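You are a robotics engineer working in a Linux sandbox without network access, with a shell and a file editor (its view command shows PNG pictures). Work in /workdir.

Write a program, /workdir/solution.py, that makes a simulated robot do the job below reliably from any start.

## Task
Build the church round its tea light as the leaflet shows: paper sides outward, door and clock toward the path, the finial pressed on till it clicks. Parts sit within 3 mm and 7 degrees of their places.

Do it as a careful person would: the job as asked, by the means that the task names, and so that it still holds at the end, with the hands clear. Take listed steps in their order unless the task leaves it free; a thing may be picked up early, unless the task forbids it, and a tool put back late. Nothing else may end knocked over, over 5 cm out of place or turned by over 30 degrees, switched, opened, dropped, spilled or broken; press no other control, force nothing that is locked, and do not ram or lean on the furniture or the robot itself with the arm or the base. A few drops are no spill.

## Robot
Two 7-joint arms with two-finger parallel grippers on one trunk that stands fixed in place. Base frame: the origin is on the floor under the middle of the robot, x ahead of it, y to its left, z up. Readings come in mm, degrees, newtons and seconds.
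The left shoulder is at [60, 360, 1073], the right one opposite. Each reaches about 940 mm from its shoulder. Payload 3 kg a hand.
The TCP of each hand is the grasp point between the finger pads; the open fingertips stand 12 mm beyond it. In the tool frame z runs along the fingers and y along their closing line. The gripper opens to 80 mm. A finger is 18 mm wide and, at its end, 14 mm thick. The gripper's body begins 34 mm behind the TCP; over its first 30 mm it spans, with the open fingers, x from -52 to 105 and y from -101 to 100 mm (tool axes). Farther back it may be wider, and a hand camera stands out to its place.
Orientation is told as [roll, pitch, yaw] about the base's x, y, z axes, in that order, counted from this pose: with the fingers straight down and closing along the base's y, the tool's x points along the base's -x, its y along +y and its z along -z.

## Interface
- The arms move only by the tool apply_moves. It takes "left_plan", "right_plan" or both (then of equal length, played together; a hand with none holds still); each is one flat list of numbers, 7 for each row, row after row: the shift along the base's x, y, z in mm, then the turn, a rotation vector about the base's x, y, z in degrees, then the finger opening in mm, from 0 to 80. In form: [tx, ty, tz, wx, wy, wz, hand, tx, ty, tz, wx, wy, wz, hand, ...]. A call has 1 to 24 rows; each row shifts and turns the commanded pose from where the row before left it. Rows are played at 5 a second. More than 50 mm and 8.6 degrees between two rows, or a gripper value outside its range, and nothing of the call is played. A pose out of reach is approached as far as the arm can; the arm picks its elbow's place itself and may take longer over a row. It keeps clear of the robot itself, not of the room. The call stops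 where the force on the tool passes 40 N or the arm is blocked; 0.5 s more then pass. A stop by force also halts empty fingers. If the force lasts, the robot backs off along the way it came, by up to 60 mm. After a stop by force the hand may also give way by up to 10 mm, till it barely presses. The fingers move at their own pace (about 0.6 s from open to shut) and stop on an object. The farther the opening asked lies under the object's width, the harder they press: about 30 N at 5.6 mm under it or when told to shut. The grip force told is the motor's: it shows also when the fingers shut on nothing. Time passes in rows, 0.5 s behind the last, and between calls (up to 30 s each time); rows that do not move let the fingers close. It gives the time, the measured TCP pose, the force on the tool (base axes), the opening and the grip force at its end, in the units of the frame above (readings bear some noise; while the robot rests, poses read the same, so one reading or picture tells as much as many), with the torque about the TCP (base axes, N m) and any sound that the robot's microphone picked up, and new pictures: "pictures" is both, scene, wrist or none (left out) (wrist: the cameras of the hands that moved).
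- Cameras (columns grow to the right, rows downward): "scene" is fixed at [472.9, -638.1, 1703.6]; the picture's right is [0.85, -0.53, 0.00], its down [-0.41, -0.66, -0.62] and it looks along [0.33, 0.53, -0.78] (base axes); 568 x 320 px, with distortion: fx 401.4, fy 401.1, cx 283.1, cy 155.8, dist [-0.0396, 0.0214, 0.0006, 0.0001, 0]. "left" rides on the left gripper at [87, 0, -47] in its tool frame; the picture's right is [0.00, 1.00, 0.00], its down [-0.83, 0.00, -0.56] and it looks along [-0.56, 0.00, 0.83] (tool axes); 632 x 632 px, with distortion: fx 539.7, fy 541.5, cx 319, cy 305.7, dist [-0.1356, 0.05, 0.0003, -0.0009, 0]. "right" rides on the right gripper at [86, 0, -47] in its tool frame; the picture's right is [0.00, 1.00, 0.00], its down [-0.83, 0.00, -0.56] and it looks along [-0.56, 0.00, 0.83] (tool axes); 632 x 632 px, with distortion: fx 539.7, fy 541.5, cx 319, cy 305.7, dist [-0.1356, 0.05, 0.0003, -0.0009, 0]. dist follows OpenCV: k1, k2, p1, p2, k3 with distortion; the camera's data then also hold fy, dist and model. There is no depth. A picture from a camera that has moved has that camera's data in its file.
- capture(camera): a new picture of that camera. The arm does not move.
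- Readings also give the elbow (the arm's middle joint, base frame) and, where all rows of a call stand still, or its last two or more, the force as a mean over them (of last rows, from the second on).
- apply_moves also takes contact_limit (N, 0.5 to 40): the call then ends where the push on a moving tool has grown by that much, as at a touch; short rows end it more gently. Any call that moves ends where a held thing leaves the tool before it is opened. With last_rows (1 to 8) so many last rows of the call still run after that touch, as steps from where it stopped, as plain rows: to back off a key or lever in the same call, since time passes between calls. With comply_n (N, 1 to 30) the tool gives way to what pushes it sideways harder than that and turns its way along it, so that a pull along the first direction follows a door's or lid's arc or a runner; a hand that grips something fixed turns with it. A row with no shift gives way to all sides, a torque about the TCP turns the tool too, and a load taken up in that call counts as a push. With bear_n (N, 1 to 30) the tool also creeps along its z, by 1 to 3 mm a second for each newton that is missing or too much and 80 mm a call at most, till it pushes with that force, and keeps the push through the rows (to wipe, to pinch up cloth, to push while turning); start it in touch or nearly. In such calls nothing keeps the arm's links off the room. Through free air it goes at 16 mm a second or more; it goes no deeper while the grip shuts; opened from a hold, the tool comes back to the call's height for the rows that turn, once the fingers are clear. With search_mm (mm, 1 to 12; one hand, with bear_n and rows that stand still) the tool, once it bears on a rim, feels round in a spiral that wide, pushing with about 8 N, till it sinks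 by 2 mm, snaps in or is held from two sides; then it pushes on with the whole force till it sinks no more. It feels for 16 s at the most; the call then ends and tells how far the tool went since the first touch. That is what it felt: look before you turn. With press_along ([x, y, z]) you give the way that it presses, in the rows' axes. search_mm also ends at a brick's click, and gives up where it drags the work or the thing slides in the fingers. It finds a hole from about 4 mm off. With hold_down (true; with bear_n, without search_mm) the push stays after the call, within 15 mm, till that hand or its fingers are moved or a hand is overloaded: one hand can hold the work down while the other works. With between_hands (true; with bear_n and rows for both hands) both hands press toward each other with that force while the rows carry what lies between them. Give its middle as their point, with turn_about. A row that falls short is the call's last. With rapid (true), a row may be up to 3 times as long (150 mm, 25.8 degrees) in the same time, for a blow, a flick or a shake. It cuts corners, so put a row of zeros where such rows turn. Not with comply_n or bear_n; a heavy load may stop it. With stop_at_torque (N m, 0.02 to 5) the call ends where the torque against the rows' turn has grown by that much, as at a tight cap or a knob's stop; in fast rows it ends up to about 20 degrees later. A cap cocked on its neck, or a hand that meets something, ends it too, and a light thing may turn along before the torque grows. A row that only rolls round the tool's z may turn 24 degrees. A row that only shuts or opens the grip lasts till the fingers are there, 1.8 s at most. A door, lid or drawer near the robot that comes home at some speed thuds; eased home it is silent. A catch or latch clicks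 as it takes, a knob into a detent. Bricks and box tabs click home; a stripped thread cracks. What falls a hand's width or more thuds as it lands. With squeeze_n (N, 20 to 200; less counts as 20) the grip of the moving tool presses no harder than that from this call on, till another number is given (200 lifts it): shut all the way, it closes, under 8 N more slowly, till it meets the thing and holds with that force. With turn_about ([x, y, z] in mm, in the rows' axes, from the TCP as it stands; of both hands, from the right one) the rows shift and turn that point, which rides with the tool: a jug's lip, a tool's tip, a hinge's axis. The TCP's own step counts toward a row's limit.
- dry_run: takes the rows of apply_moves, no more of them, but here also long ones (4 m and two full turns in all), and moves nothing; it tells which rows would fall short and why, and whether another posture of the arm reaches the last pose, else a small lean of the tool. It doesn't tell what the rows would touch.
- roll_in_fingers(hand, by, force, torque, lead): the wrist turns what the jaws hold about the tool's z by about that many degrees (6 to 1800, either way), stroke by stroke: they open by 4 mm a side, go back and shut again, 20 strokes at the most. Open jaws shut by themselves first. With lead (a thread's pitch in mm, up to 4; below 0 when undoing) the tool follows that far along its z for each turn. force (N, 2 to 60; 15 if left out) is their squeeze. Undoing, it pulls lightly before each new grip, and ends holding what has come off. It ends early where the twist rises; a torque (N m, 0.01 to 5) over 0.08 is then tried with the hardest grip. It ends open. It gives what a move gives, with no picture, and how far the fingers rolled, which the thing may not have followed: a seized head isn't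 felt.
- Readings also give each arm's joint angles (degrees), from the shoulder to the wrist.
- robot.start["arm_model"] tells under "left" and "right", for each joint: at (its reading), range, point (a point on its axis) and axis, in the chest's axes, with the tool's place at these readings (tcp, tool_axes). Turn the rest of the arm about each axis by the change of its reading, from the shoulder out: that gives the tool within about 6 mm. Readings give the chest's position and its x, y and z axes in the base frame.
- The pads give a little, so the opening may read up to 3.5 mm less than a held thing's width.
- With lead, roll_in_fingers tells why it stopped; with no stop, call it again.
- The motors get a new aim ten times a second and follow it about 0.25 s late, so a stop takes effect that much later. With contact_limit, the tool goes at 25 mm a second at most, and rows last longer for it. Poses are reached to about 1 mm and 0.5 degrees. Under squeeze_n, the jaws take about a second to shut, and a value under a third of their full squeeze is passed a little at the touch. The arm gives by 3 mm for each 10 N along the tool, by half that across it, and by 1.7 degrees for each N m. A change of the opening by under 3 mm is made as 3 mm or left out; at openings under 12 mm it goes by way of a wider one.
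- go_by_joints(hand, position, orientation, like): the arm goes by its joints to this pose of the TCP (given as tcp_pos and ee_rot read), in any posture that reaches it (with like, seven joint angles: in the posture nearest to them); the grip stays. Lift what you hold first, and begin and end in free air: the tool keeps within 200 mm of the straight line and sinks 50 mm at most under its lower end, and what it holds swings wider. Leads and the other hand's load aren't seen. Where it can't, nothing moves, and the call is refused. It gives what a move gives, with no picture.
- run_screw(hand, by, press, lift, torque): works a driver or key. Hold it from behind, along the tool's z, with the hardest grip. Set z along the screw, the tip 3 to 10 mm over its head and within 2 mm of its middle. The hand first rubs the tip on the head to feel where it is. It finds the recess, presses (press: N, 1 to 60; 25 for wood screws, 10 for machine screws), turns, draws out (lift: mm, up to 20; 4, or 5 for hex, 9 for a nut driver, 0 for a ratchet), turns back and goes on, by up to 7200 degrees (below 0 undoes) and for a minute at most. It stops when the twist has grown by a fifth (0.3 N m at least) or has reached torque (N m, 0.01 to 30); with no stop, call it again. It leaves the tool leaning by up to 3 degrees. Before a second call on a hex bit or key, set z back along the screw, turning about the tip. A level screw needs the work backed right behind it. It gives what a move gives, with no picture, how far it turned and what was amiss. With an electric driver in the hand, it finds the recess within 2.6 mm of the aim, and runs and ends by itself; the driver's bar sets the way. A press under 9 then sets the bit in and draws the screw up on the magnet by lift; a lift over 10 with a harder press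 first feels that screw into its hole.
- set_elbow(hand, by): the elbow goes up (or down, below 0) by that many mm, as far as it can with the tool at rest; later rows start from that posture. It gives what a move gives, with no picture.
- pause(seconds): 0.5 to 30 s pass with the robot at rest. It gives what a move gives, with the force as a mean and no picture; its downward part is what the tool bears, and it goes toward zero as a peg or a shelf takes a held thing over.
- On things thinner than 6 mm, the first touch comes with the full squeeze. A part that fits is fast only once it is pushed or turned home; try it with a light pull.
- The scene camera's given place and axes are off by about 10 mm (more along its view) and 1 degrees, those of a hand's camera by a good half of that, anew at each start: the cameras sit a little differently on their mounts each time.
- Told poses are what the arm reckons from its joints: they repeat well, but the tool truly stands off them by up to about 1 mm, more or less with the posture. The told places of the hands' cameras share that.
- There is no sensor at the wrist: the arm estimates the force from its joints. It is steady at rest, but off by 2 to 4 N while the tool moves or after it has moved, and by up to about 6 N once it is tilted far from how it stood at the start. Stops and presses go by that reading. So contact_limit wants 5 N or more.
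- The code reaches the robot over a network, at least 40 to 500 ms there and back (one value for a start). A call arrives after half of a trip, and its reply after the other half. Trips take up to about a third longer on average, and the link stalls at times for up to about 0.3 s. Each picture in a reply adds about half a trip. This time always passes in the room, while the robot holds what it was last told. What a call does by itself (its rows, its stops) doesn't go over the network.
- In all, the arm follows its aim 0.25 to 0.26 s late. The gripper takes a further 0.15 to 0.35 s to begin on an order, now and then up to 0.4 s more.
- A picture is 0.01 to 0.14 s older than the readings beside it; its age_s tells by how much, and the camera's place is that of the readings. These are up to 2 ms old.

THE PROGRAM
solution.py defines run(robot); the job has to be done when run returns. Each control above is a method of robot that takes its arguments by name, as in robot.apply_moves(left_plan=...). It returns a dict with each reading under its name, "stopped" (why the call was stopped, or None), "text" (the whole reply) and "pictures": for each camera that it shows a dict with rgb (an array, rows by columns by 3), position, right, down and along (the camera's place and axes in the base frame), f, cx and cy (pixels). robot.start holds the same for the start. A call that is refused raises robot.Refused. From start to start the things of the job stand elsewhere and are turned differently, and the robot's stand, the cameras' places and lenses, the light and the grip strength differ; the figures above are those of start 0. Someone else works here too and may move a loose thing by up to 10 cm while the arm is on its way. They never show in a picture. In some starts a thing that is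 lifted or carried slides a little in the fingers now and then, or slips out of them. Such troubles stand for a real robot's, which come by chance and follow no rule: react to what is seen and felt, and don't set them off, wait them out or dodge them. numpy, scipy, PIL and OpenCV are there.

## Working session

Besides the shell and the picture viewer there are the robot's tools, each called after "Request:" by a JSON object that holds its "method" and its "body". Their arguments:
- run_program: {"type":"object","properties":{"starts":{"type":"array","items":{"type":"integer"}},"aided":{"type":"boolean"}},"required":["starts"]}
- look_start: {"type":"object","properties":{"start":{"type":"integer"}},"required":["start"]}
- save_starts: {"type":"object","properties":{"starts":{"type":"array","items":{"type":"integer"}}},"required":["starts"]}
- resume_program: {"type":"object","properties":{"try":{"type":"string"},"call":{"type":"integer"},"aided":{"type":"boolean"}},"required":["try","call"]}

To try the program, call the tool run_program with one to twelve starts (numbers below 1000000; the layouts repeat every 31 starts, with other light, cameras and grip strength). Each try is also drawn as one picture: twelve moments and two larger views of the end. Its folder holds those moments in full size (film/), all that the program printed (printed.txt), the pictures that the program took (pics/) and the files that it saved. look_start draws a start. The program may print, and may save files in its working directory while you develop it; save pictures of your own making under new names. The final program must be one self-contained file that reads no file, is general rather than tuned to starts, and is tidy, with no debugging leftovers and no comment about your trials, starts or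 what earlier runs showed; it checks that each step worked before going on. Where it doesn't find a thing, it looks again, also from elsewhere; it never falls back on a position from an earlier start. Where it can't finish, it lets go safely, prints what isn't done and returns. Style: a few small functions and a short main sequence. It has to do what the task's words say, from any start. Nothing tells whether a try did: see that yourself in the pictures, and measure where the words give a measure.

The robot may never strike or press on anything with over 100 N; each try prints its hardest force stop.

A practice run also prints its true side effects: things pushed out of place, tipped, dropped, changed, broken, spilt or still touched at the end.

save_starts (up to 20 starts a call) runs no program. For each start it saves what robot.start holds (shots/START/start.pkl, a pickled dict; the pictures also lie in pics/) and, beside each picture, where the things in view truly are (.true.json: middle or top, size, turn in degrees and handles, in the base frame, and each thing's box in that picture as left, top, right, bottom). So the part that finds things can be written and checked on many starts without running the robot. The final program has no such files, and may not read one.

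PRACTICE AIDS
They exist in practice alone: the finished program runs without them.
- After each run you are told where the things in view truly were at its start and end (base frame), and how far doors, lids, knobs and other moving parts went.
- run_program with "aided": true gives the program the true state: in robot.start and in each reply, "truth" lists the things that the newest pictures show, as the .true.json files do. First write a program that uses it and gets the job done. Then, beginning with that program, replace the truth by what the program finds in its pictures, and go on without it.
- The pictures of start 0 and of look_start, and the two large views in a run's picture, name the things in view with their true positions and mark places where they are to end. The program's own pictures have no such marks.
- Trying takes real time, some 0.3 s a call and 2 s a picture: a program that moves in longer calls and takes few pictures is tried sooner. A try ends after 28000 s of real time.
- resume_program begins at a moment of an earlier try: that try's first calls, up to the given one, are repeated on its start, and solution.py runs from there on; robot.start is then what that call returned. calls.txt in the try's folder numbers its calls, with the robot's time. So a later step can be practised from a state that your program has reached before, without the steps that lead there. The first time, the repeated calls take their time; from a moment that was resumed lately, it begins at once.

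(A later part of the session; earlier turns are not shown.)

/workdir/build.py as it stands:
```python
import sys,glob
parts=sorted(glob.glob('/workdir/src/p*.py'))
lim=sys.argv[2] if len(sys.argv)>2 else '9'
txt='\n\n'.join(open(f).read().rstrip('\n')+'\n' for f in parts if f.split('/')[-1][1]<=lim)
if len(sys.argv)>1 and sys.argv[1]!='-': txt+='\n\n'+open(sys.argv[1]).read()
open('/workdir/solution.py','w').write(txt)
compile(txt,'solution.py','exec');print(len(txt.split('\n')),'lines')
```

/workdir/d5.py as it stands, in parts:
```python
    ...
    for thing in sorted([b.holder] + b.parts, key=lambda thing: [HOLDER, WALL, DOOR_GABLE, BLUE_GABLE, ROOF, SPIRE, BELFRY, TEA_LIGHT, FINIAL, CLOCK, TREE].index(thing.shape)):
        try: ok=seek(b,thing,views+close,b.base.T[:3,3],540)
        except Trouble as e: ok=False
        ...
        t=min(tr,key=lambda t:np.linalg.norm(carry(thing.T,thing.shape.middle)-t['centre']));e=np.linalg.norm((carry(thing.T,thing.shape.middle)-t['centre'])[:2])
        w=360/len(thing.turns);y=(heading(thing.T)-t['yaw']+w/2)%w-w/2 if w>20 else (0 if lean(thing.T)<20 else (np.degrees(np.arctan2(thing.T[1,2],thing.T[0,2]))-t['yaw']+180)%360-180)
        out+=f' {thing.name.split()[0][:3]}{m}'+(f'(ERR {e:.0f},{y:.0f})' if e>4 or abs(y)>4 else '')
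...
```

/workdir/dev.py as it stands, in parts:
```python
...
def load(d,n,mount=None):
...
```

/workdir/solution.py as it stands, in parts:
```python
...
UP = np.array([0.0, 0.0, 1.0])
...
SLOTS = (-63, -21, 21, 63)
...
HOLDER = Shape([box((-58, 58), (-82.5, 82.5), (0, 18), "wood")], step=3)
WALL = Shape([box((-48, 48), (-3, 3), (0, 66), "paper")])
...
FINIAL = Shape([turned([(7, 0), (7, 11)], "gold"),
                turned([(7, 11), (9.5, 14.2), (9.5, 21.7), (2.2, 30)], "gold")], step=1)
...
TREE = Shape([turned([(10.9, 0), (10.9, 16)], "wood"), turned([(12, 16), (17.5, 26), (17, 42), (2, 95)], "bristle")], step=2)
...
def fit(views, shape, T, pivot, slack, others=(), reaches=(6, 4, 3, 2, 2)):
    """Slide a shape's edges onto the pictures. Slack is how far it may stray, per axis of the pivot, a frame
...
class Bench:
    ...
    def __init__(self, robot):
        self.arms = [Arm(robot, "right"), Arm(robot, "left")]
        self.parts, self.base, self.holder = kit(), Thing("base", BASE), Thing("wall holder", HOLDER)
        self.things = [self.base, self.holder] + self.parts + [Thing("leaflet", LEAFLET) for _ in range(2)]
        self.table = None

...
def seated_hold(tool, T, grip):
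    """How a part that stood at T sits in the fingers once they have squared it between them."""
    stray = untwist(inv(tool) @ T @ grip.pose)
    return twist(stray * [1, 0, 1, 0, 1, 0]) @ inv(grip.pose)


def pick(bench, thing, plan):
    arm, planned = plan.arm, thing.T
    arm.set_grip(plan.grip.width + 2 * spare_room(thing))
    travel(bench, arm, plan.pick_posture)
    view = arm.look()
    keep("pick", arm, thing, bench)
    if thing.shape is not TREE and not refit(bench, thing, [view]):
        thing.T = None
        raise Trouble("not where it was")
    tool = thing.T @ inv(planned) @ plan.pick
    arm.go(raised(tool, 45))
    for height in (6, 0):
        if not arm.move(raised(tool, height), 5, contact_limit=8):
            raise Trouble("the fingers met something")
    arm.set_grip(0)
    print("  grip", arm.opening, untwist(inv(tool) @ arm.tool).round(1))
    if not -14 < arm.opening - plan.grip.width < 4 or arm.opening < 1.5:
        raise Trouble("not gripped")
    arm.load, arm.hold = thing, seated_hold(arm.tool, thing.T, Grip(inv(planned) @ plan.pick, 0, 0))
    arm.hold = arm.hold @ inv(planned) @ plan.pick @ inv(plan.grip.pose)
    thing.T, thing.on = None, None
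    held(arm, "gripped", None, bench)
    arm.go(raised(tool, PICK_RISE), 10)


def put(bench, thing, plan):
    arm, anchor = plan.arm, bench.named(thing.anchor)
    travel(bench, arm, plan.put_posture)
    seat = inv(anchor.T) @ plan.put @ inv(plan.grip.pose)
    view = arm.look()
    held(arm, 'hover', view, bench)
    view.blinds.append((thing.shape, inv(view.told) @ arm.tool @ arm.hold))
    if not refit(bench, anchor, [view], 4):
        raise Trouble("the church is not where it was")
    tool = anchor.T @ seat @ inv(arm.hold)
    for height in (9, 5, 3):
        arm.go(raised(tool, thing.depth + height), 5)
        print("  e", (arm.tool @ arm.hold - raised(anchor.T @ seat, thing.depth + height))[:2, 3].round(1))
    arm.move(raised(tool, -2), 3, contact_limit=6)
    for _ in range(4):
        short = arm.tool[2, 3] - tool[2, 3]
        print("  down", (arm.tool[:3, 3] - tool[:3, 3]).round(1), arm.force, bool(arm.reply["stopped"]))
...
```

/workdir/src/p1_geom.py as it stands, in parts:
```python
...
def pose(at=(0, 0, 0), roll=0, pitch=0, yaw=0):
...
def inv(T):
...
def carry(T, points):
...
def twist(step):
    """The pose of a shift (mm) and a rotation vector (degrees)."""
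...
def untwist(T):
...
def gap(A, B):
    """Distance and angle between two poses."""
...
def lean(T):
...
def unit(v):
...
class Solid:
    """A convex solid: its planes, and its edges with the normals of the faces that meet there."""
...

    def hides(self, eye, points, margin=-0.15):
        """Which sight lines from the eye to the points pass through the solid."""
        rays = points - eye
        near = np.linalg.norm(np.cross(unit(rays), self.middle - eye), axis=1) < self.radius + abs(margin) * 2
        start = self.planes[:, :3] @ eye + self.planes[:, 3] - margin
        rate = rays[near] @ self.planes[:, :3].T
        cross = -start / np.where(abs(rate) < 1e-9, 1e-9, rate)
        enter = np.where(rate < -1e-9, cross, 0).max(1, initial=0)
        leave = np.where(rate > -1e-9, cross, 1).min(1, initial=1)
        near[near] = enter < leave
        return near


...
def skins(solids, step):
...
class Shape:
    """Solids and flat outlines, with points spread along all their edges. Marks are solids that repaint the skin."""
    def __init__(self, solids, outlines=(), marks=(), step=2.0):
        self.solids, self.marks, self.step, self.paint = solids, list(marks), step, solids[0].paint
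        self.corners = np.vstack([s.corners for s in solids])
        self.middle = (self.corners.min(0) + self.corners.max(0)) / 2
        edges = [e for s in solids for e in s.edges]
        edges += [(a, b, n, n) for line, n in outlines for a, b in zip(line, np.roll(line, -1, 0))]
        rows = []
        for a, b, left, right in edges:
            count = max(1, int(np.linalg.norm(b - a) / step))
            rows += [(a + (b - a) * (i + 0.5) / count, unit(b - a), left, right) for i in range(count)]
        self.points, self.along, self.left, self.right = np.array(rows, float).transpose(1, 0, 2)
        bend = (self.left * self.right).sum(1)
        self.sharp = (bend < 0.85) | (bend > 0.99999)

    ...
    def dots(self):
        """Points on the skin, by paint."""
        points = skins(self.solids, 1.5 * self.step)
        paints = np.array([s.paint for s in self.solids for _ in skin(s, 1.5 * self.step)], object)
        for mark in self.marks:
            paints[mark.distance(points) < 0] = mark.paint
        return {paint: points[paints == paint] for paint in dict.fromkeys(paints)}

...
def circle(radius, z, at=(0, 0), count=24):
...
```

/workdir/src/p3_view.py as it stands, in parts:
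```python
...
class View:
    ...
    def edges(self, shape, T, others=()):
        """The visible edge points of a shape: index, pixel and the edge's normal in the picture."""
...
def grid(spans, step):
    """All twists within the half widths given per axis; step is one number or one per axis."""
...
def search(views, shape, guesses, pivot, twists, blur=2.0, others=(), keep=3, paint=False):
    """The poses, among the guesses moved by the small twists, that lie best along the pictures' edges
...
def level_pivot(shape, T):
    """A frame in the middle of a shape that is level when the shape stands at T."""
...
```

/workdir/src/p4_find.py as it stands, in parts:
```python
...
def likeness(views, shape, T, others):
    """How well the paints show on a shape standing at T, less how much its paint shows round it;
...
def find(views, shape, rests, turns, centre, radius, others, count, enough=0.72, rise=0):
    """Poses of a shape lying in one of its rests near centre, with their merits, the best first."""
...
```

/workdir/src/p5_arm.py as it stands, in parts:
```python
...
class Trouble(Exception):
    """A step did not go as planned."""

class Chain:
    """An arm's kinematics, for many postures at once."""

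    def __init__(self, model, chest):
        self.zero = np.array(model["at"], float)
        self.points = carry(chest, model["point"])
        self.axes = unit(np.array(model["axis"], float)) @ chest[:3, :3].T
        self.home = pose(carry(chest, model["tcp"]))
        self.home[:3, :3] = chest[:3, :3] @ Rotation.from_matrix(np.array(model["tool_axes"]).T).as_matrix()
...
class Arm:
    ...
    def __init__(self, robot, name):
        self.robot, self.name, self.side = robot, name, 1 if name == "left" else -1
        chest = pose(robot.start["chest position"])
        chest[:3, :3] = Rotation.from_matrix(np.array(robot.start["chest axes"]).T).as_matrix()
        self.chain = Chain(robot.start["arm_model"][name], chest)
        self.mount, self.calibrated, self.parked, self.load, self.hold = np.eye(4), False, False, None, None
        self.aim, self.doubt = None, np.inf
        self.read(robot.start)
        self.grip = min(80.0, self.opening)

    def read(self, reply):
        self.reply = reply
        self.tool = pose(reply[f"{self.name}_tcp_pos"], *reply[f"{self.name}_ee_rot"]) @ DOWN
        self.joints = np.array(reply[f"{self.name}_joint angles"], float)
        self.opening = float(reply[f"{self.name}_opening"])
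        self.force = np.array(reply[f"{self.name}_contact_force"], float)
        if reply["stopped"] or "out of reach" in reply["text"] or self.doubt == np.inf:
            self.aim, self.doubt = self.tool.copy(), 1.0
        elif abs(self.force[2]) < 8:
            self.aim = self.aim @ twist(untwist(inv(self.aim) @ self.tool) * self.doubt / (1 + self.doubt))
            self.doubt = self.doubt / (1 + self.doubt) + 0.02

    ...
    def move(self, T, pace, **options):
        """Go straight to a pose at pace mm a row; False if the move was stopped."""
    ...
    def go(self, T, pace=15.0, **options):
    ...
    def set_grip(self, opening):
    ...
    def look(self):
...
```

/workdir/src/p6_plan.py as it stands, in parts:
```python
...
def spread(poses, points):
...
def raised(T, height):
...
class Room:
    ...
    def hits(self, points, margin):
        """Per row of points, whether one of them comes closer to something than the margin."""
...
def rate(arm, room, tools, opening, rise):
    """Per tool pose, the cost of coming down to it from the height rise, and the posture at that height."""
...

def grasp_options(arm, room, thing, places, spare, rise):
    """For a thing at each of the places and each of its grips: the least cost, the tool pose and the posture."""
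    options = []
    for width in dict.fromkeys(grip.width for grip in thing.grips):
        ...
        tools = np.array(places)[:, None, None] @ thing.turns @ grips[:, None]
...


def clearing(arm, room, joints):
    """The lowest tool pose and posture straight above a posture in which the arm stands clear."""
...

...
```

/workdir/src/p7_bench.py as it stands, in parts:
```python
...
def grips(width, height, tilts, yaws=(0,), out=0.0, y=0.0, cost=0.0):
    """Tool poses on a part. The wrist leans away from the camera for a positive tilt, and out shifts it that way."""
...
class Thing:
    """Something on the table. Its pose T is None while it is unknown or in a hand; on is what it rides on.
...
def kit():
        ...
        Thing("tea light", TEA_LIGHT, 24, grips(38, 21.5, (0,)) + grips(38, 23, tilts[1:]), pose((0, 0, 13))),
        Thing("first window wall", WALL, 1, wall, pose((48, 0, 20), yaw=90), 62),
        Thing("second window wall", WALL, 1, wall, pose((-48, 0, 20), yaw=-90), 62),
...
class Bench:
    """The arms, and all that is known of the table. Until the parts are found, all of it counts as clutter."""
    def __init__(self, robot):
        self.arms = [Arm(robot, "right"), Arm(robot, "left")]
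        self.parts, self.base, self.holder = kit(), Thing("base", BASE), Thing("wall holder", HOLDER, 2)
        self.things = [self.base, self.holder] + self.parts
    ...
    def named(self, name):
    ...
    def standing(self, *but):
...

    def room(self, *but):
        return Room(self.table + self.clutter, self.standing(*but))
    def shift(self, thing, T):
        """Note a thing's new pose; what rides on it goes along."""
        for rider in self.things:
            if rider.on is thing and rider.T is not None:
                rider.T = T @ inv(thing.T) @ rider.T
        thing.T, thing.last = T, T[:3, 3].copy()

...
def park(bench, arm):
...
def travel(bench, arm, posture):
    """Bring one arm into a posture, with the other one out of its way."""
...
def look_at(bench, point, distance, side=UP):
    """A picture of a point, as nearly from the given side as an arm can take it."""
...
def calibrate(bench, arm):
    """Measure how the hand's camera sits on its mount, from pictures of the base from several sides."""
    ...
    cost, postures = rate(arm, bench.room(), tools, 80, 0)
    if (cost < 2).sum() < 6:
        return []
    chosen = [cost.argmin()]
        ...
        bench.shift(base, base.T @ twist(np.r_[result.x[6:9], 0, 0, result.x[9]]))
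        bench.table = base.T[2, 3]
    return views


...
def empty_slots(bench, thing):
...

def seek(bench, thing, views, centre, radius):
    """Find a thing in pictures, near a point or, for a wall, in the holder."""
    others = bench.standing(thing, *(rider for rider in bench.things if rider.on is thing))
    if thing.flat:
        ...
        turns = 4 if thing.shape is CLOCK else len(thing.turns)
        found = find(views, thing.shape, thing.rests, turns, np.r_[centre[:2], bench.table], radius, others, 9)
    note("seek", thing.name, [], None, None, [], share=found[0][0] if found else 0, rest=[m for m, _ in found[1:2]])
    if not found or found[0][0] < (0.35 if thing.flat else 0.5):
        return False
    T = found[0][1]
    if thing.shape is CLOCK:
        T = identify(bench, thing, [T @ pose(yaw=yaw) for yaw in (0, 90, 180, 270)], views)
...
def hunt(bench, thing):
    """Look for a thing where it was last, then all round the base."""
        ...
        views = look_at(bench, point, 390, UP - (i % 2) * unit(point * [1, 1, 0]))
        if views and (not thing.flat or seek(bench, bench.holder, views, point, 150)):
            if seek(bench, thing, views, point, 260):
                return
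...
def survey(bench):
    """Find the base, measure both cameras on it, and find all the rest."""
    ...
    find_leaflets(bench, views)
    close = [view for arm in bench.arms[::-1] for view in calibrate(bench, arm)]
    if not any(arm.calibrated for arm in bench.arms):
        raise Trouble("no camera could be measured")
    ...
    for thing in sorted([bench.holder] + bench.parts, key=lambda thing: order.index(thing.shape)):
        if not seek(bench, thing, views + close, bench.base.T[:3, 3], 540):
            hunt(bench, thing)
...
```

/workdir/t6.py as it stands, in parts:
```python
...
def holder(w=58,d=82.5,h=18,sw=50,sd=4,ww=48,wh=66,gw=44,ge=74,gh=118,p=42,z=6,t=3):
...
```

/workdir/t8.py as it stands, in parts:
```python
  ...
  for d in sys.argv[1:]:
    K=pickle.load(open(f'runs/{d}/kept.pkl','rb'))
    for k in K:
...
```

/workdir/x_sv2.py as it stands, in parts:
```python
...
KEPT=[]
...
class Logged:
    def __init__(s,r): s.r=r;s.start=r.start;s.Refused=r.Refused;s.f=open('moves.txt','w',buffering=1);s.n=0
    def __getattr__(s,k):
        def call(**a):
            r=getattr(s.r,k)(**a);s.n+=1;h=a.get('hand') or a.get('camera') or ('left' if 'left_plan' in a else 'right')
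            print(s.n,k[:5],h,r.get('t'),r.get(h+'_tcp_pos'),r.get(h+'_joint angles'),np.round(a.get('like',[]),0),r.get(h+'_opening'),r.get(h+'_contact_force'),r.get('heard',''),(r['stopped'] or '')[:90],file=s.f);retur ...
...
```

View /workdir/my/a.png

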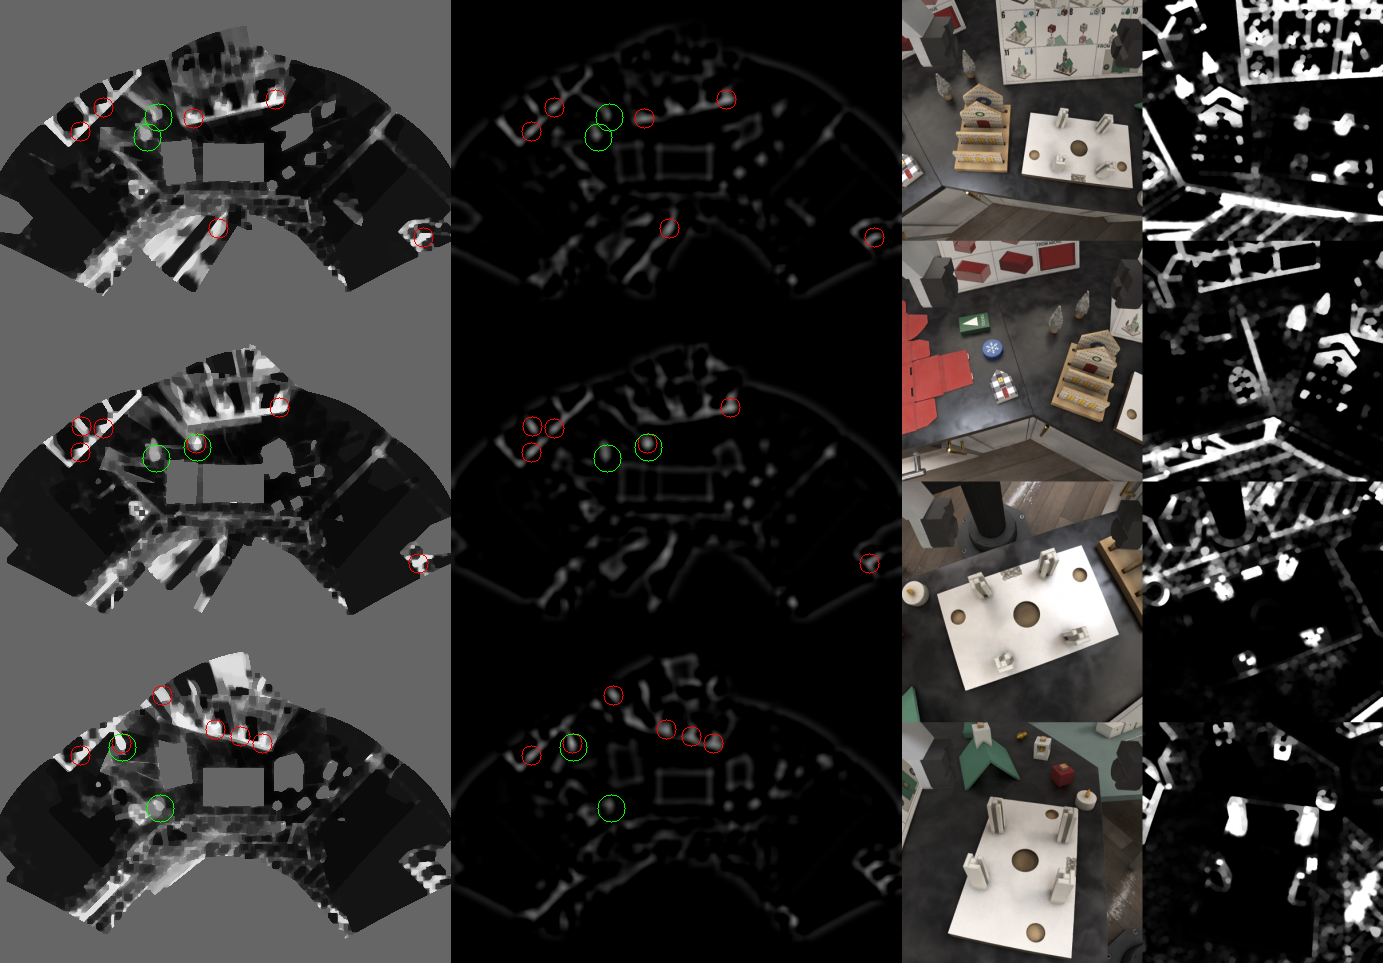

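```bash
cd /workdir && python3 - <<'E'
s=open('src/p7_bench.py').read()
s=s.replace('''    close = [view for arm in bench.arms[::-1] for view in calibrate(bench, arm)]
''','''    for arm in bench.arms[::-1]:
        calibrate(bench, arm)
''').replace("views + close, bench.base.T[:3, 3], 540)","views, bench.base.T[:3, 3], 540, 0.65)")
s=s.replace('''    if (cost < 2).sum() < 6:
        return []''','''    if (cost < 2).sum() < 6:
        return''').replace('''        bench.table = base.T[2, 3]
    return views
''','''        bench.table = base.T[2, 3]
''')
s=s.replace('''def seek(bench, thing, views, centre, radius):
    """Find a thing in pictures, near a point or, for a wall, in the holder."""''','''def seek(bench, thing, views, centre, radius, least):
    """Find a thing in pictures with a least merit, near a point or, for a wall, in the holder."""''')
s=s.replace('''    if not found or found[0][0] < (0.35 if thing.flat else 0.5):
        return False
    T = found[0][1]
''','''    merit, T = found[0] if found else (0, None)
    if merit < (0.4 if thing.flat or thing is bench.holder else least):
        thing.last = T[:3, 3] if merit > 0.45 else thing.last
        return False
''')
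s=s.replace("seek(bench, bench.holder, views, point, 150)","seek(bench, bench.holder, views, point, 150, 0.5)").replace("seek(bench, thing, views, point, 260)","seek(bench, thing, views, point, 260, 0.55)")
open('src/p7_bench.py','w').write(s)
s=open('d5.py').read()
s=s.replace("views+close,b.base.T[:3,3],540)","views,b.base.T[:3,3],540,.65)")
open('d5.py','w').write(s)
E
export OMP_NUM_THREADS=1 OPENBLAS_NUM_THREADS=1; (python3 d5.py 31 32 33 34 35 36 37 38 39 > my/o1.txt 2>&1 &  python3 d5.py 40 41 42 46 48 52 81 50 > my/o2.txt 2>&1; wait); cat my/o1.txt my/o2.txt | sed 's/\/ / /g; s/0\././g; s/base\[[^]]*\]//; s/ window wall//; s/ block//'
```

```text
31  L2 wal.78 fir.9 sec.81 red.92 blu.89 roo.85 spi.85 bel.87/.33 tea.82 fin.82/.6 clock:LOOK.84 fir.77 sec.74/.26 22s
32  L2 wal.78 fir.9 sec.91 red.91 blu.9 roo.86 spi.84 bel.86/.35 tea.82 fin.83/.66 clock:LOOK.82 fir.77 sec.68/.68 22s
33  L2 wal.75 fir.89 sec.91 red.89 blu.86 roo.86 spi.81 bel.89 tea.81 fin.85/.64 clo.79 fir.77 sec.75 21s
34  L2 wal.75 fir.93 sec.93 red.9 blu.87 roo.88 spi.86 bel.86 tea.82 fin.89/.65 clo.77 fir.8 sec.78 20s
35  L2 wal.66/.34 fir.56/(ERR 4,0) sec.55/(ERR 4,0) red.64/(ERR 4,-0) blue window gable:LOOK.64 roo.83 spi.8 bel.83/.31 tea.8 fin.71/.55(ERR 0,-5) clo.76 fir.81 sec.7/.48 35s
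36  L2 wal.68/.41 fir.91 sec.92 red.88 blu.86 roo.82 spi.88 bel.82 tea.8 fin.71/.48 clo.79 fir.78 sec.77 39s
37  L2 wal.68/.43 fir.93 sec.93 red.89 blu.86 roo.84 spi.84 bel.85/.29 tea.8 fin.71/.46(ERR 2,-5) clo.76 fir.78 sec.76 37s
38  L2 wal.74 fir.9 sec.92 red.84 blu.89 roo.85 spi.84 bel.83/.35 tea.82 fin.8/.5 clock:LOOK.84 fir.8 sec.83 20s
39  L2 wal.63/.37(ERR 11,0) first:LOOK.63/.37 second window wall:LOOK.63/.37 red door gable:LOOK.63/.37 blue window gable:LOOK.63/.37 roo.87 spi.84 bel.85/.35 tea.82 fin.9/.64 clock:LOOK.86 fir.74/.71 sec.71/.42 26s
40  L2 wal.76 fir.89 sec.9 red.88 blu.86 roo.86 spi.83 bel.85 tea.82 fin.92/.66 clock:LOOK.86 fir.78/.68 sec.68/.47 24s
41  L2 wal.69/.32 fir.92 sec.9 red.76 blu.84 roo.88 spi.87 bel.88/.38 tea.83 fin.91/.61 clo.78 fir.79 sec.72 24s
42  L2 wal.75 fir.86 sec.89 red.86 blu.88 roo.89 spi.85 bel.89 tea.83 fin.85/.59 clo.75 fir.79 sec.72/.46 23s
46  L2 wal.71/.21 fir.91 sec.91 red.88 blu.88 roo.88 spi.82 bel.85/.28 tea.82 fin.86/.62 clock:LOOK.81 fir.77 sec.72/.29 25s
48  L2 wal.72 fir.91 sec.91 red.89 blu.88 roo.84 spi.85 bel.85/.34 tea.81 fin.82/.6 clock:LOOK.85 fir.73 sec.74/.68 24s
50  L2 wal.79 fir.87 second:LOOK.87 red.93 blu.89 roo.85 spi.79 bel.84/.36 tea.81 fin.77/.56 clo.82 fir.77 sec.79 68s
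52  L2 wal.73 fir.91 sec.94 red.89 blu.86 roo.87 spi.81 bel.87/.36 tea.81 fin.78/.53 clock:LOOK.77 fir.83 sec.66/.43 23s
81  L2 wal.83 fir.86 second:LOOK.86 red.94 blu.91 roo.82 spi.76 bel.86/.37 tea.79 fin.78/.55 clock:LOOK.81 fir.74 sec.8 64s
```

```bash
cd /workdir && python3 - <<'E'
s=open('src/p1_geom.py').read()
s=s.replace("self.solids, self.marks, self.step, self.paint = solids, list(marks), step, solids[0].paint","self.solids, self.outlines, self.marks, self.step, self.paint = solids, outlines, marks, step, solids[0].paint")
s=s.replace("for paint in dict.fromkeys(paints)}","for paint in dict.fromkeys(paints) if paint}")
s=s.replace('''    def hides(self, eye, points, margin=-0.15):
        return np.any(''','''    def bearing(self, placed):
        """This shape joined with the bare solids of shapes placed in its frame."""
        solids = [Solid(carry(T, solid.corners)) for shape, T in placed for solid in shape.solids]
        return Shape(self.solids + solids, self.outlines, self.marks, self.step) if solids else self

    def hides(self, eye, points, margin=-0.15):
        return np.any(''')
open('src/p1_geom.py','w').write(s)
s=open('src/p7_bench.py').read()
s=s.replace('''    def room(self, *but):''','''    def riders(self, thing):
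        return [rider for rider in self.things if rider.on is thing and rider.T is not None]

    def whole(self, thing):
        """A thing's shape with all that rides on it. At first the holder is taken to be full."""
        if thing is self.holder and thing.T is None:
            return HOLDER.bearing([(WALL, pose((0, y, 6))) for y in SLOTS])
        return thing.shape.bearing([(rider.shape, inv(thing.T) @ rider.T) for rider in self.riders(thing)])

    def room(self, *but):''')
s=s.replace('''        for rider in self.things:
            if rider.on is thing and rider.T is not None:
                rider.T = T @ inv(thing.T) @ rider.T
''','''        for rider in self.riders(thing):
            rider.T = T @ inv(thing.T) @ rider.T
''')
s=s.replace("others = bench.standing(thing, *(rider for rider in bench.things if rider.on is thing))","others = bench.standing(thing, *bench.riders(thing))")
s=s.replace("found = find(views, thing.shape, thing.rests, turns,","found = find(views, bench.whole(thing), thing.rests, turns,")
s=s.replace('Thing("wall holder", HOLDER, 2)','Thing("wall holder", HOLDER)')
s=s.replace("(0.4 if thing.flat or thing is bench.holder else least)","(0.45 if thing.flat or thing is bench.holder else least)")
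open('src/p7_bench.py','w').write(s)
s=open('src/p5_arm.py').read()
s=s.replace('''        self.aim, self.doubt = None, np.inf
''','''        self.aim, self.doubt, self.clicks = None, np.inf, 0
''')
s=s.replace('''        self.force = np.array(reply[f"{self.name}_contact_force"], float)
''','''        self.force = np.array(reply[f"{self.name}_contact_force"], float)
        self.clicks += any(sound in str(reply.get("heard")) for sound in ("snap", "click"))
''')
open('src/p5_arm.py','w').write(s)
s=open('d5.py').read()
s=s.replace("w=360/len(thing.turns);","w=360/(2 if thing is b.holder else len(thing.turns));")
open('d5.py','w').write(s)
E
cat > src/p8_carry.py <<'E'
# ---------------------------------------------------------------- carrying

Carry = collections.namedtuple("Carry", "cost arm hold width pick_posture put_posture start end seated")
PICK_RISE = 65


def spare_room(thing):
    """How far each open finger keeps from a part."""
    return 5 if thing.flat else 8


def best_carry(bench, room, thing, start, end, seated):
    """The easiest way to take a part from one pose to another in one grip."""
    best = Carry(np.inf, *[None] * 8)
    for arm in (arm for arm in bench.arms if arm.calibrated):
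        picks, pick_tools, pick_postures = grasp_options(arm, room, thing, start, spare_room(thing), PICK_RISE)
        if picks.min() < best.cost:
            puts, put_tools, put_postures = grasp_options(arm, room, thing, end, 3.5, rise_over(thing, seated))
            cost = picks + puts + [grip.cost for grip in thing.grips]
            i = cost.argmin()
            hold = inv(thing.grips[i].pose)
            best = min(best, Carry(cost[i], arm, hold, thing.grips[i].width, pick_postures[i], put_postures[i],
                                   pick_tools[i] @ hold, put_tools[i] @ hold, seated), key=first)
    return best


def depth_of(thing, seated):
    return thing.depth if seated else 12 * thing.flat


def rise_over(thing, seated):
    return depth_of(thing, seated) + 15


def stands(bench, room, thing):
    """Free places where a part can be stood: for a wall in the holder, else where the kit lay."""
    if thing.flat:
        return empty_slots(bench, thing)
    places = [(a + b) / 2 for a in bench.places for b in bench.places if np.linalg.norm(a - b) < 200]
    places = {tuple(np.rint(place[:2] / 35)): np.r_[place[:2], bench.table] for place in places}.values()
    yaws = [0] if len(thing.turns) > 4 else range(0, 360 // len(thing.turns), 45)
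    poses = np.array([pose(place, yaw=yaw) for place in places for yaw in yaws])
    return list(poses[~room.hits(spread(raised(poses, 11), skins(thing.shape.solids, 8)), 14)])


def plan_carry(bench, thing):
    """A carry to the part's seat or, where no one grip serves both ends, to a stand on the way."""
    room, seat = bench.room(thing), bench.base.T @ thing.seat
    best = best_carry(bench, room, thing, thing.T, seat, True)
    if best.cost < np.inf:
        return best
    least, options = np.inf, sorted(stands(bench, room, thing), key=lambda T: gap(T, thing.T)[0] + gap(T, seat)[0])
    for tried, stand in enumerate(options):
        onward = best_carry(bench, room, thing, stand, seat, True).cost
        if onward < least:
            carry_ = best_carry(bench, room, thing, thing.T, stand, False)
            least, best = min((least, best), (carry_.cost + onward, carry_), key=first)
        if least < 2 + tried / 2:
            break
    if best.cost == np.inf:
        raise Trouble("it is out of reach")
    return best


def refit(bench, thing, views, span):
    """Measure a thing anew by its edges, within span of where it was; False if it is not there."""
    shape, pivot, others = thing.shape, level_pivot(thing.shape, thing.T), bench.standing(thing)
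    turn = 0 if len(thing.turns) > 4 and lean(thing.T) < 20 else min(2 * span, 40 * span / np.ptp(shape.corners))
    starts = search(views, shape, [thing.T], pivot, grid((span, span, 0, 0, 0, turn), (1, 1, 1, 1, 1, 2)), 2, others)
    T, share = max((fit(views, shape, T, pivot, (3, 3, 0.3, 0.01, 0.01, 3), others) for T in [thing.T] + starts),
                   key=lambda pair: pair[1])
    paint = likeness(views, shape, T, others)[0]
    note("refit", thing.name, views, shape, T, others, share=share, paint=paint, step=gap(thing.T, T))
    if share < 0.3:
        return False
    bench.shift(thing, T)
    return True


def seated_hold(tool, T, hold):
    """How a part that stood at T sits in the fingers once they have squared it between them."""
    return twist(untwist(inv(tool) @ T @ inv(hold)) * [1, 0, 1, 0, 1, 0]) @ hold


def pick(bench, thing, plan):
    arm, turn = plan.arm, inv(thing.T) @ plan.start
    if thing.shape is TREE:
        foot = thing.T[:3, 3]
        if not refit(bench, thing, look_at(bench, foot + 25 * UP, 210, UP - unit(foot * [1, 1, 0])), 6):
            raise Lost(thing, "it is not where it was")
    arm.set_grip(plan.width + 2 * spare_room(thing))
    travel(bench, arm, plan.pick_posture)
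    view, before = arm.look(), thing.T
    keep("pick", arm, thing, bench)
    if not refit(bench, thing, [view], 10):
        raise Lost(thing, "it is not where it was")
    if thing.shape is TREE:
        thing.T = before
    tool = thing.T @ turn @ inv(plan.hold)
    arm.go(raised(tool, 45))
    for height in (6, 0):
        if not arm.move(raised(tool, height), 5, contact_limit=8):
            raise Lost(thing, "the fingers met something")
    arm.set_grip(0)
    print("  grip", arm.opening, untwist(inv(tool) @ arm.tool).round(1))
    if not -4 < arm.opening - plan.width < 2:
        raise Lost(thing, "the fingers did not close on it")
    arm.load, arm.hold = thing, seated_hold(arm.tool, thing.T @ turn, plan.hold)
    thing.T, thing.on = None, None
    held(arm, "gripped", None, bench)
    arm.go(raised(tool, PICK_RISE), 10)


def lower(arm, tool, depth):
    """Bring the load straight down, depth deep into its place; gives how far short it came to rest."""
    for height in (9, 5, 3):
        arm.go(raised(tool, depth + height), 5)
    arm.move(raised(tool, -2), 3, contact_limit=6)
    for _ in range(4):
        short = arm.tool[2, 3] - tool[2, 3]
        print("  down", (arm.tool[:3, 3] - tool[:3, 3]).round(1), arm.force[2], bool(arm.reply["stopped"]))
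        if short < 2:
            break
        arm.move(raised(arm.tool, -short - 2), 2, contact_limit=8)
    return arm.tool[2, 3] - tool[2, 3]


def press(arm, tool):
    """Push down by small steps till there is a click, the push is hard, or the tool is well past its pose."""
    clicks = arm.clicks
    while arm.clicks == clicks and abs(arm.force[2]) < 30 and arm.tool[2, 3] > tool[2, 3] - 4:
        arm.move(raised(arm.tool, -1.5), 1)
        print("  press", (arm.tool[2, 3] - tool[2, 3]).round(1), arm.force[2], arm.reply.get("heard"))
    arm.move(raised(arm.tool, abs(arm.force[2]) / 6), 2)
    return arm.clicks > clicks


def put(bench, thing, plan):
    arm = plan.arm
    anchor = bench.named(thing.anchor) if plan.seated else bench.holder if thing.flat else None
    travel(bench, arm, plan.put_posture)
    view, end = arm.look(), plan.end
    held(arm, "hover", view, bench)
    if anchor:
        end = inv(anchor.T) @ end
        if not refit(bench, anchor, [view], 4):
            raise Trouble("the church is not where it was")
        end = anchor.T @ end
    tool = end @ inv(arm.hold)
    lower(arm, tool, depth_of(thing, plan.seated))
    if thing.shape is FINIAL and plan.seated:
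        press(arm, tool)
    bench.shift(thing, end)
    thing.on, thing.done, arm.load = bench.base if plan.seated else anchor, plan.seated, None
    arm.set_grip(arm.opening + 9)
    arm.go(raised(arm.tool, 45), 10)
    view = arm.look()
    keep("placed", arm, thing, bench)
    others = bench.standing(thing)
    T, share = fit([view], thing.shape, end, level_pivot(thing.shape, end), (2, 2, 2, 0.5, 0.5, 2), others)
    note("placed", thing.name, [view], thing.shape, T, others, share=share, step=gap(end, T))
E
cat > src/p9_main.py <<'E'
# ---------------------------------------------------------------- the job


def recover(bench):
    """After a mishap, bring the empty hands up, open."""
    for arm in bench.arms:
        if arm.load and arm.opening < 1.5:
            arm.load.last, arm.load = arm.tool[:3, 3].copy(), None
        if arm.load:
            raise Trouble("cannot go on")
        if not arm.parked:
            arm.set_grip(max(arm.grip, arm.opening + 10))
            arm.move(raised(arm.tool, 60), 10)


def install(bench, thing):
    """Bring a part to its seat, trying again after a mishap."""
    for _ in range(6):
        try:
            if thing.T is None:
                hunt(bench, thing)
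            plan = plan_carry(bench, thing)
            print(thing.name, plan.arm.name[0], round(plan.cost, 1), "tilt", round(180 - lean(plan.hold)), "" if plan.seated else "VIA")
            pick(bench, thing, plan)
            put(bench, thing, plan)
            if thing.done:
                return
        except Trouble as trouble:
            print(f"TROUBLE {thing.name}: {trouble}")
            recover(bench)
    raise Trouble(f"the {thing.name} would not go in")


def run(robot):
    bench = Bench(robot)
    try:
        survey(bench)
        for part in bench.parts:
            install(bench, part)
    except Trouble as trouble:
        print(f"Not done: {', '.join(part.name for part in bench.parts if not part.done)} ({trouble}).")
    for arm in bench.arms:
        if not arm.load:
            park(bench, arm)
E
python3 - <<'E'
s=open('/workdir/src/p5_arm.py').read()
s=s.replace('''class Chain:''','''class Lost(Trouble):
    """A thing is not where it was thought to be, and has to be looked for."""

    def __init__(self, thing, why):
        super().__init__(why)
        thing.T = None


class Chain:''')
open('/workdir/src/p5_arm.py','w').write(s)
s=open('/workdir/src/p6_plan.py').read()
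a=s.index('def grasp_options');b=s.index('def clearing')
s=s[:a]+'''def grasp_options(arm, room, thing, T, spare, rise):
    """For each grip on a thing that stands at T: the least cost, the tool pose and the posture above it."""
    tools = T @ thing.turns @ np.array([grip.pose for grip in thing.grips])[:, None]
    cost, postures = rate(arm, room, tools.reshape(-1, 4, 4), thing.grips[0].width + 2 * spare, rise)
    best = cost.reshape(len(tools), -1).argmin(1) + np.arange(len(tools)) * len(thing.turns)
    return cost[best], tools.reshape(-1, 4, 4)[best], postures[best]


'''+s[b:]
open('/workdir/src/p6_plan.py','w').write(s)
E
cat > x_log.py <<'E'
import sys,pickle,time,traceback
sys.stdout=open('log.txt','w',buffering=1)
np.set_printoptions(precision=2,suppress=True,linewidth=200)
NOTES=[];KEPT=[];LASTT={};HELD=[None]
def keep(when,arm,thing,bench):
    KEPT.append(dict(when=when,name=thing.name,pic=arm.reply['pictures'][arm.name],tool=arm.tool,hold=arm.hold,mount=arm.mount.copy(),opening=arm.opening,truth=arm.reply.get('truth'),
        things=[(t.name,None if t.T is None else t.T.copy()) for t in bench.things]))
class Logged:
    def __init__(s,r): s.r=r;s.start=r.start;s.Refused=r.Refused;s.f=open('moves.txt','w',buffering=1);s.n=0;s.seen={}
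    def __getattr__(s,k):
        def call(**a):
            r=getattr(s.r,k)(**a);s.n+=1;h=a.get('hand') or a.get('camera') or ('left' if 'left_plan' in a else 'right')
            print(s.n,k[:5],h,r.get('t'),r.get(h+'_tcp_pos'),r.get(h+'_joint angles'),np.round(a.get('like',[]),0),r.get(h+'_opening'),r.get(h+'_contact_force'),r.get('heard',''),(r['stopped'] or '')[:90],file=s.f)
            if r.get('heard') not in(None,'snap'): print('  HEARD',r['heard'],'call',s.n)
            if r.get('pictures') and r.get('truth'): print('   truth',[(t['name'],t['centre'],t['yaw'],t['tilt']) for t in r['truth'] if 'size' in t and 'tilt' in t],file=s.f)
            return r
        return call
def held(arm,when,view,bench):
    view=view or arm.look();keep(when,arm,arm.load,bench);T=arm.tool@arm.hold;sh=arm.load.shape;m=carry(T,sh.middle)
    c=[t for t in arm.reply.get('truth',[]) if 'size' in t and abs(t['size'][2]-np.ptp(sh.corners[:,2]))<1.5]
    if c:
        t=min(c,key=lambda t:np.linalg.norm(t['centre']-m))
        if abs(t['centre']-m).max()>2.2 or abs(t['tilt']-lean(T))>1.6: print('    SLID',when,len(NOTES),np.round(t['centre']-m,1),'tilt',t['tilt'],round(lean(T)),'t',round(arm.reply['t']))
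    note('hold',arm.load.name,[view],sh,T,[])
def note(kind,name,views,shape,T,others,**k):
    if k and (kind in('refit','placed') or k.get('share',1)<.6 and kind!='base'): print('  ',len(NOTES),kind[:5],*[np.round(b,2) for a,b in k.items()],name if kind=='seek' else '')
    for v in views:
        px=v.edges(shape,T,others)[1]
        im=cv2.resize(np.ascontiguousarray(v.rgb[:,:,::-1]),None,fx=1.5,fy=1.5,interpolation=cv2.INTER_CUBIC)
        for p in px: cv2.circle(im,tuple(np.round(((p+.5)*1.5-.5)*16).astype(int)),14,(255,0,255),-1,cv2.LINE_AA,4)
        cv2.imwrite(f'n{len(NOTES):03d}_{kind}_{name.replace(" ","_")}.jpg',im[::-1,::-1]);NOTES.append(0)
plain_run=run
def run(robot):
    t0=time.process_time()
    try: plain_run(Logged(robot))
    except Exception: print('CRASH',traceback.format_exc()[-700:])
    print('cpu',round(time.process_time()-t0))
    pickle.dump(KEPT,open('kept.pkl','wb'))
E
export OMP_NUM_THREADS=1 OPENBLAS_NUM_THREADS=1; (python3 d5.py 35 36 > my/o1.txt 2>&1 &  python3 d5.py 39 37 > my/o2.txt 2>&1; wait); cat my/o1.txt my/o2.txt | sed 's/\/ / /g; s/0\././g; s/base\[[^]]*\]//; s/ window wall//; s/ block//'; python3 build.py x_log.py
```

```text
35  L2 wal.75/(ERR 4,0) fir.87 sec.87 red.89 blu.88 roo.83 spi.8 bel.83/.31 tea.8 fin.71/.55(ERR 0,-5) clo.76 fir.81 sec.7/.48 31s
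36  L2 wal.83 fir.92 sec.92 red.88 blu.87 roo.82 spi.88 bel.82 tea.8 fin.71/.48 clo.79 fir.78 sec.77 29s
37  L2 wal.81 fir.93 sec.93 red.89 blu.86 roo.84 spi.84 bel.85/.29 tea.8 fin.71/.46(ERR 2,-5) clo.76 fir.78 sec.76 36s
39  L2 wal.84 fir.91 sec.9 red.85 blue window gable:LOOK.85 roo.87 spi.84 bel.85/.35 tea.82 fin.9/.64 clock:LOOK.86 fir.74/.71 sec.71/.42 22s
1415 lines
```

Request:
{"method": "run_program", "body": {"starts": [62,63], "aided": true}}

```text
start 62: the program ran to its end; ended at 411 s after 222 calls; force stops 0; side effects: church clock is still touched; picture: runs/016_start62/film.png
truly, at the start (base frame, mm): church base middle [652.0, -32.0, 951.0], turned -90.0 degrees; battery tea light middle [562.0, -196.0, 928.0], turned 26.0 degrees; window wall middle [598.0, 233.0, 949.0], turned -115.0 degrees; window wall middle [636.0, 215.0, 949.0], turned -115.0 degrees; red door gable middle [674.0, 197.0, 975.0], turned -115.0 degrees; blue window gable middle [712.0, 180.0, 975.0], turned -115.0 degrees; church roof middle [705.0, -244.0, 955.0], turned -90.0 degrees; clock block middle [767.0, -363.0, 929.0], turned 34.0 degrees; belfry middle [632.0, -359.0, 934.0], turned 50.0 degrees; spire middle [896.0, -335.0, 941.0], turned -126.0 degrees; snowy tree middle [682.0, 354.0, 957.0], turned 13.0 degrees; snowy tree middle [753.0, 300.0, 957.0], turned 166.0 degrees; finial middle [818.0, -332.0, 919.0], turned -25.0 degrees; wall holder middle [655.0, 206.0, 919.0], turned -115.0 degrees; house ornament middle [551.0, 354.0, 919.0], turned -40.0 degrees; glitter tin middle [620.0, 422.0, 919.0], turned -45.0 degrees
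truly, at the end (base frame, mm): church base middle [646.0, -113.0, 951.0], turned -96.0 degrees; battery tea light middle [646.0, -113.0, 941.0], turned -115.0 degrees; window wall middle [666.0, -44.0, 933.0], turned -122.0 degrees; window wall middle [642.0, -161.0, 963.0], turned -6.0 degrees; red door gable middle [616.0, 201.0, 967.0], turned 21.0 degrees; blue window gable middle [778.0, 92.0, 913.0], turned -143.0 degrees; church roof middle [683.0, 9.0, 968.0], turned -94.0 degrees; clock block middle [621.0, -32.0, 1121.0], turned -92.0 degrees; belfry middle [627.0, -373.0, 934.0], turned 72.0 degrees; spire middle [896.0, -335.0, 941.0], turned -126.0 degrees; snowy tree middle [682.0, 354.0, 957.0], turned 13.0 degrees; snowy tree middle [753.0, 300.0, 957.0], turned 166.0 degrees; finial middle [818.0, -332.0, 919.0], turned -25.0 degrees; wall holder middle [655.0, 206.0, 919.0], turned -115.0 degrees; red mailer front wall middle [325.0, 558.0, 911.0], turned to 0.0 degrees (shut 90.0, open 0.0); leaflet middle [1005.0, -51.0, 1043.0], turned -84.0 degrees
truly, parts that move: red mailer front wall turns from 90 (shut) to 0 (open) degrees: 0 at the start, 0 to 0 on the way, 0 at the end; red mailer right front ear turns from 90 (shut) to 0 (open) degrees: -0 at the start, -0 to -0 on the way, -0 at the end; red mailer right outer wall turns from 90 (shut) to 0 (open) degrees: -0 at the start, -0 to -0 on the way, -0 at the end; red mailer right lid wing turns from 90 (shut) to 0 (open) degrees: 0 at the start, 0 to 0 on the way, 0 at the end

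start 63: the program ran to its end; ended at 259 s after 92 calls; force stops 0; side effects: none; picture: runs/016_start63/film.png
truly, at the start (base frame, mm): church base middle [652.0, -32.0, 951.0], turned -90.0 degrees; battery tea light middle [574.0, -212.0, 928.0], turned -55.0 degrees; window wall middle [595.0, 201.0, 949.0], turned -105.0 degrees; window wall middle [636.0, 190.0, 949.0], turned -105.0 degrees; red door gable middle [676.0, 179.0, 975.0], turned -105.0 degrees; blue window gable middle [717.0, 169.0, 975.0], turned -105.0 degrees; church roof middle [705.0, -244.0, 955.0], turned -90.0 degrees; clock block middle [603.0, -293.0, 929.0], turned -56.0 degrees; belfry middle [848.0, -354.0, 934.0], turned 95.0 degrees; spire middle [662.0, -385.0, 941.0], turned -133.0 degrees; snowy tree middle [690.0, 370.0, 957.0], turned 101.0 degrees; snowy tree middle [847.0, 113.0, 957.0], turned -171.0 degrees; finial middle [776.0, -450.0, 919.0], turned 138.0 degrees; wall holder middle [656.0, 185.0, 919.0], turned -105.0 degrees; house ornament middle [552.0, 354.0, 919.0], turned -40.0 degrees; glitter tin middle [620.0, 422.0, 919.0], turned -45.0 degrees
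truly, at the end (base frame, mm): church base middle [652.0, -32.0, 951.0], turned -90.0 degrees; battery tea light middle [636.0, -33.0, 948.0], turned 113.0 degrees; window wall middle [595.0, 201.0, 949.0], turned -105.0 degrees; window wall middle [636.0, 190.0, 949.0], turned -105.0 degrees; red door gable middle [676.0, 179.0, 975.0], turned -105.0 degrees; blue window gable middle [717.0, 169.0, 975.0], turned -105.0 degrees; church roof middle [705.0, -244.0, 955.0], turned -90.0 degrees; clock block middle [603.0, -293.0, 929.0], turned -56.0 degrees; belfry middle [848.0, -354.0, 934.0], turned 95.0 degrees; spire middle [662.0, -385.0, 941.0], turned -133.0 degrees; snowy tree middle [690.0, 370.0, 957.0], turned 101.0 degrees; snowy tree middle [847.0, 113.0, 957.0], turned -171.0 degrees; finial middle [776.0, -450.0, 919.0], turned 138.0 degrees; red mailer right inner wall middle [533.0, 474.0, 911.0], turned to 0.0 degrees (shut 90.0, open 0.0)
truly, parts that move: red mailer front wall turns from 90 (shut) to 0 (open) degrees: 0 at the start, 0 to 0 on the way, 0 at the end; red mailer right front ear turns from 90 (shut) to 0 (open) degrees: -0 at the start, -0 to -0 on the way, -0 at the end; red mailer right inner wall turns from 90 (shut) to 0 (open) degrees: 0 at the start, 0 to 0 on the way, 0 at the end
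```

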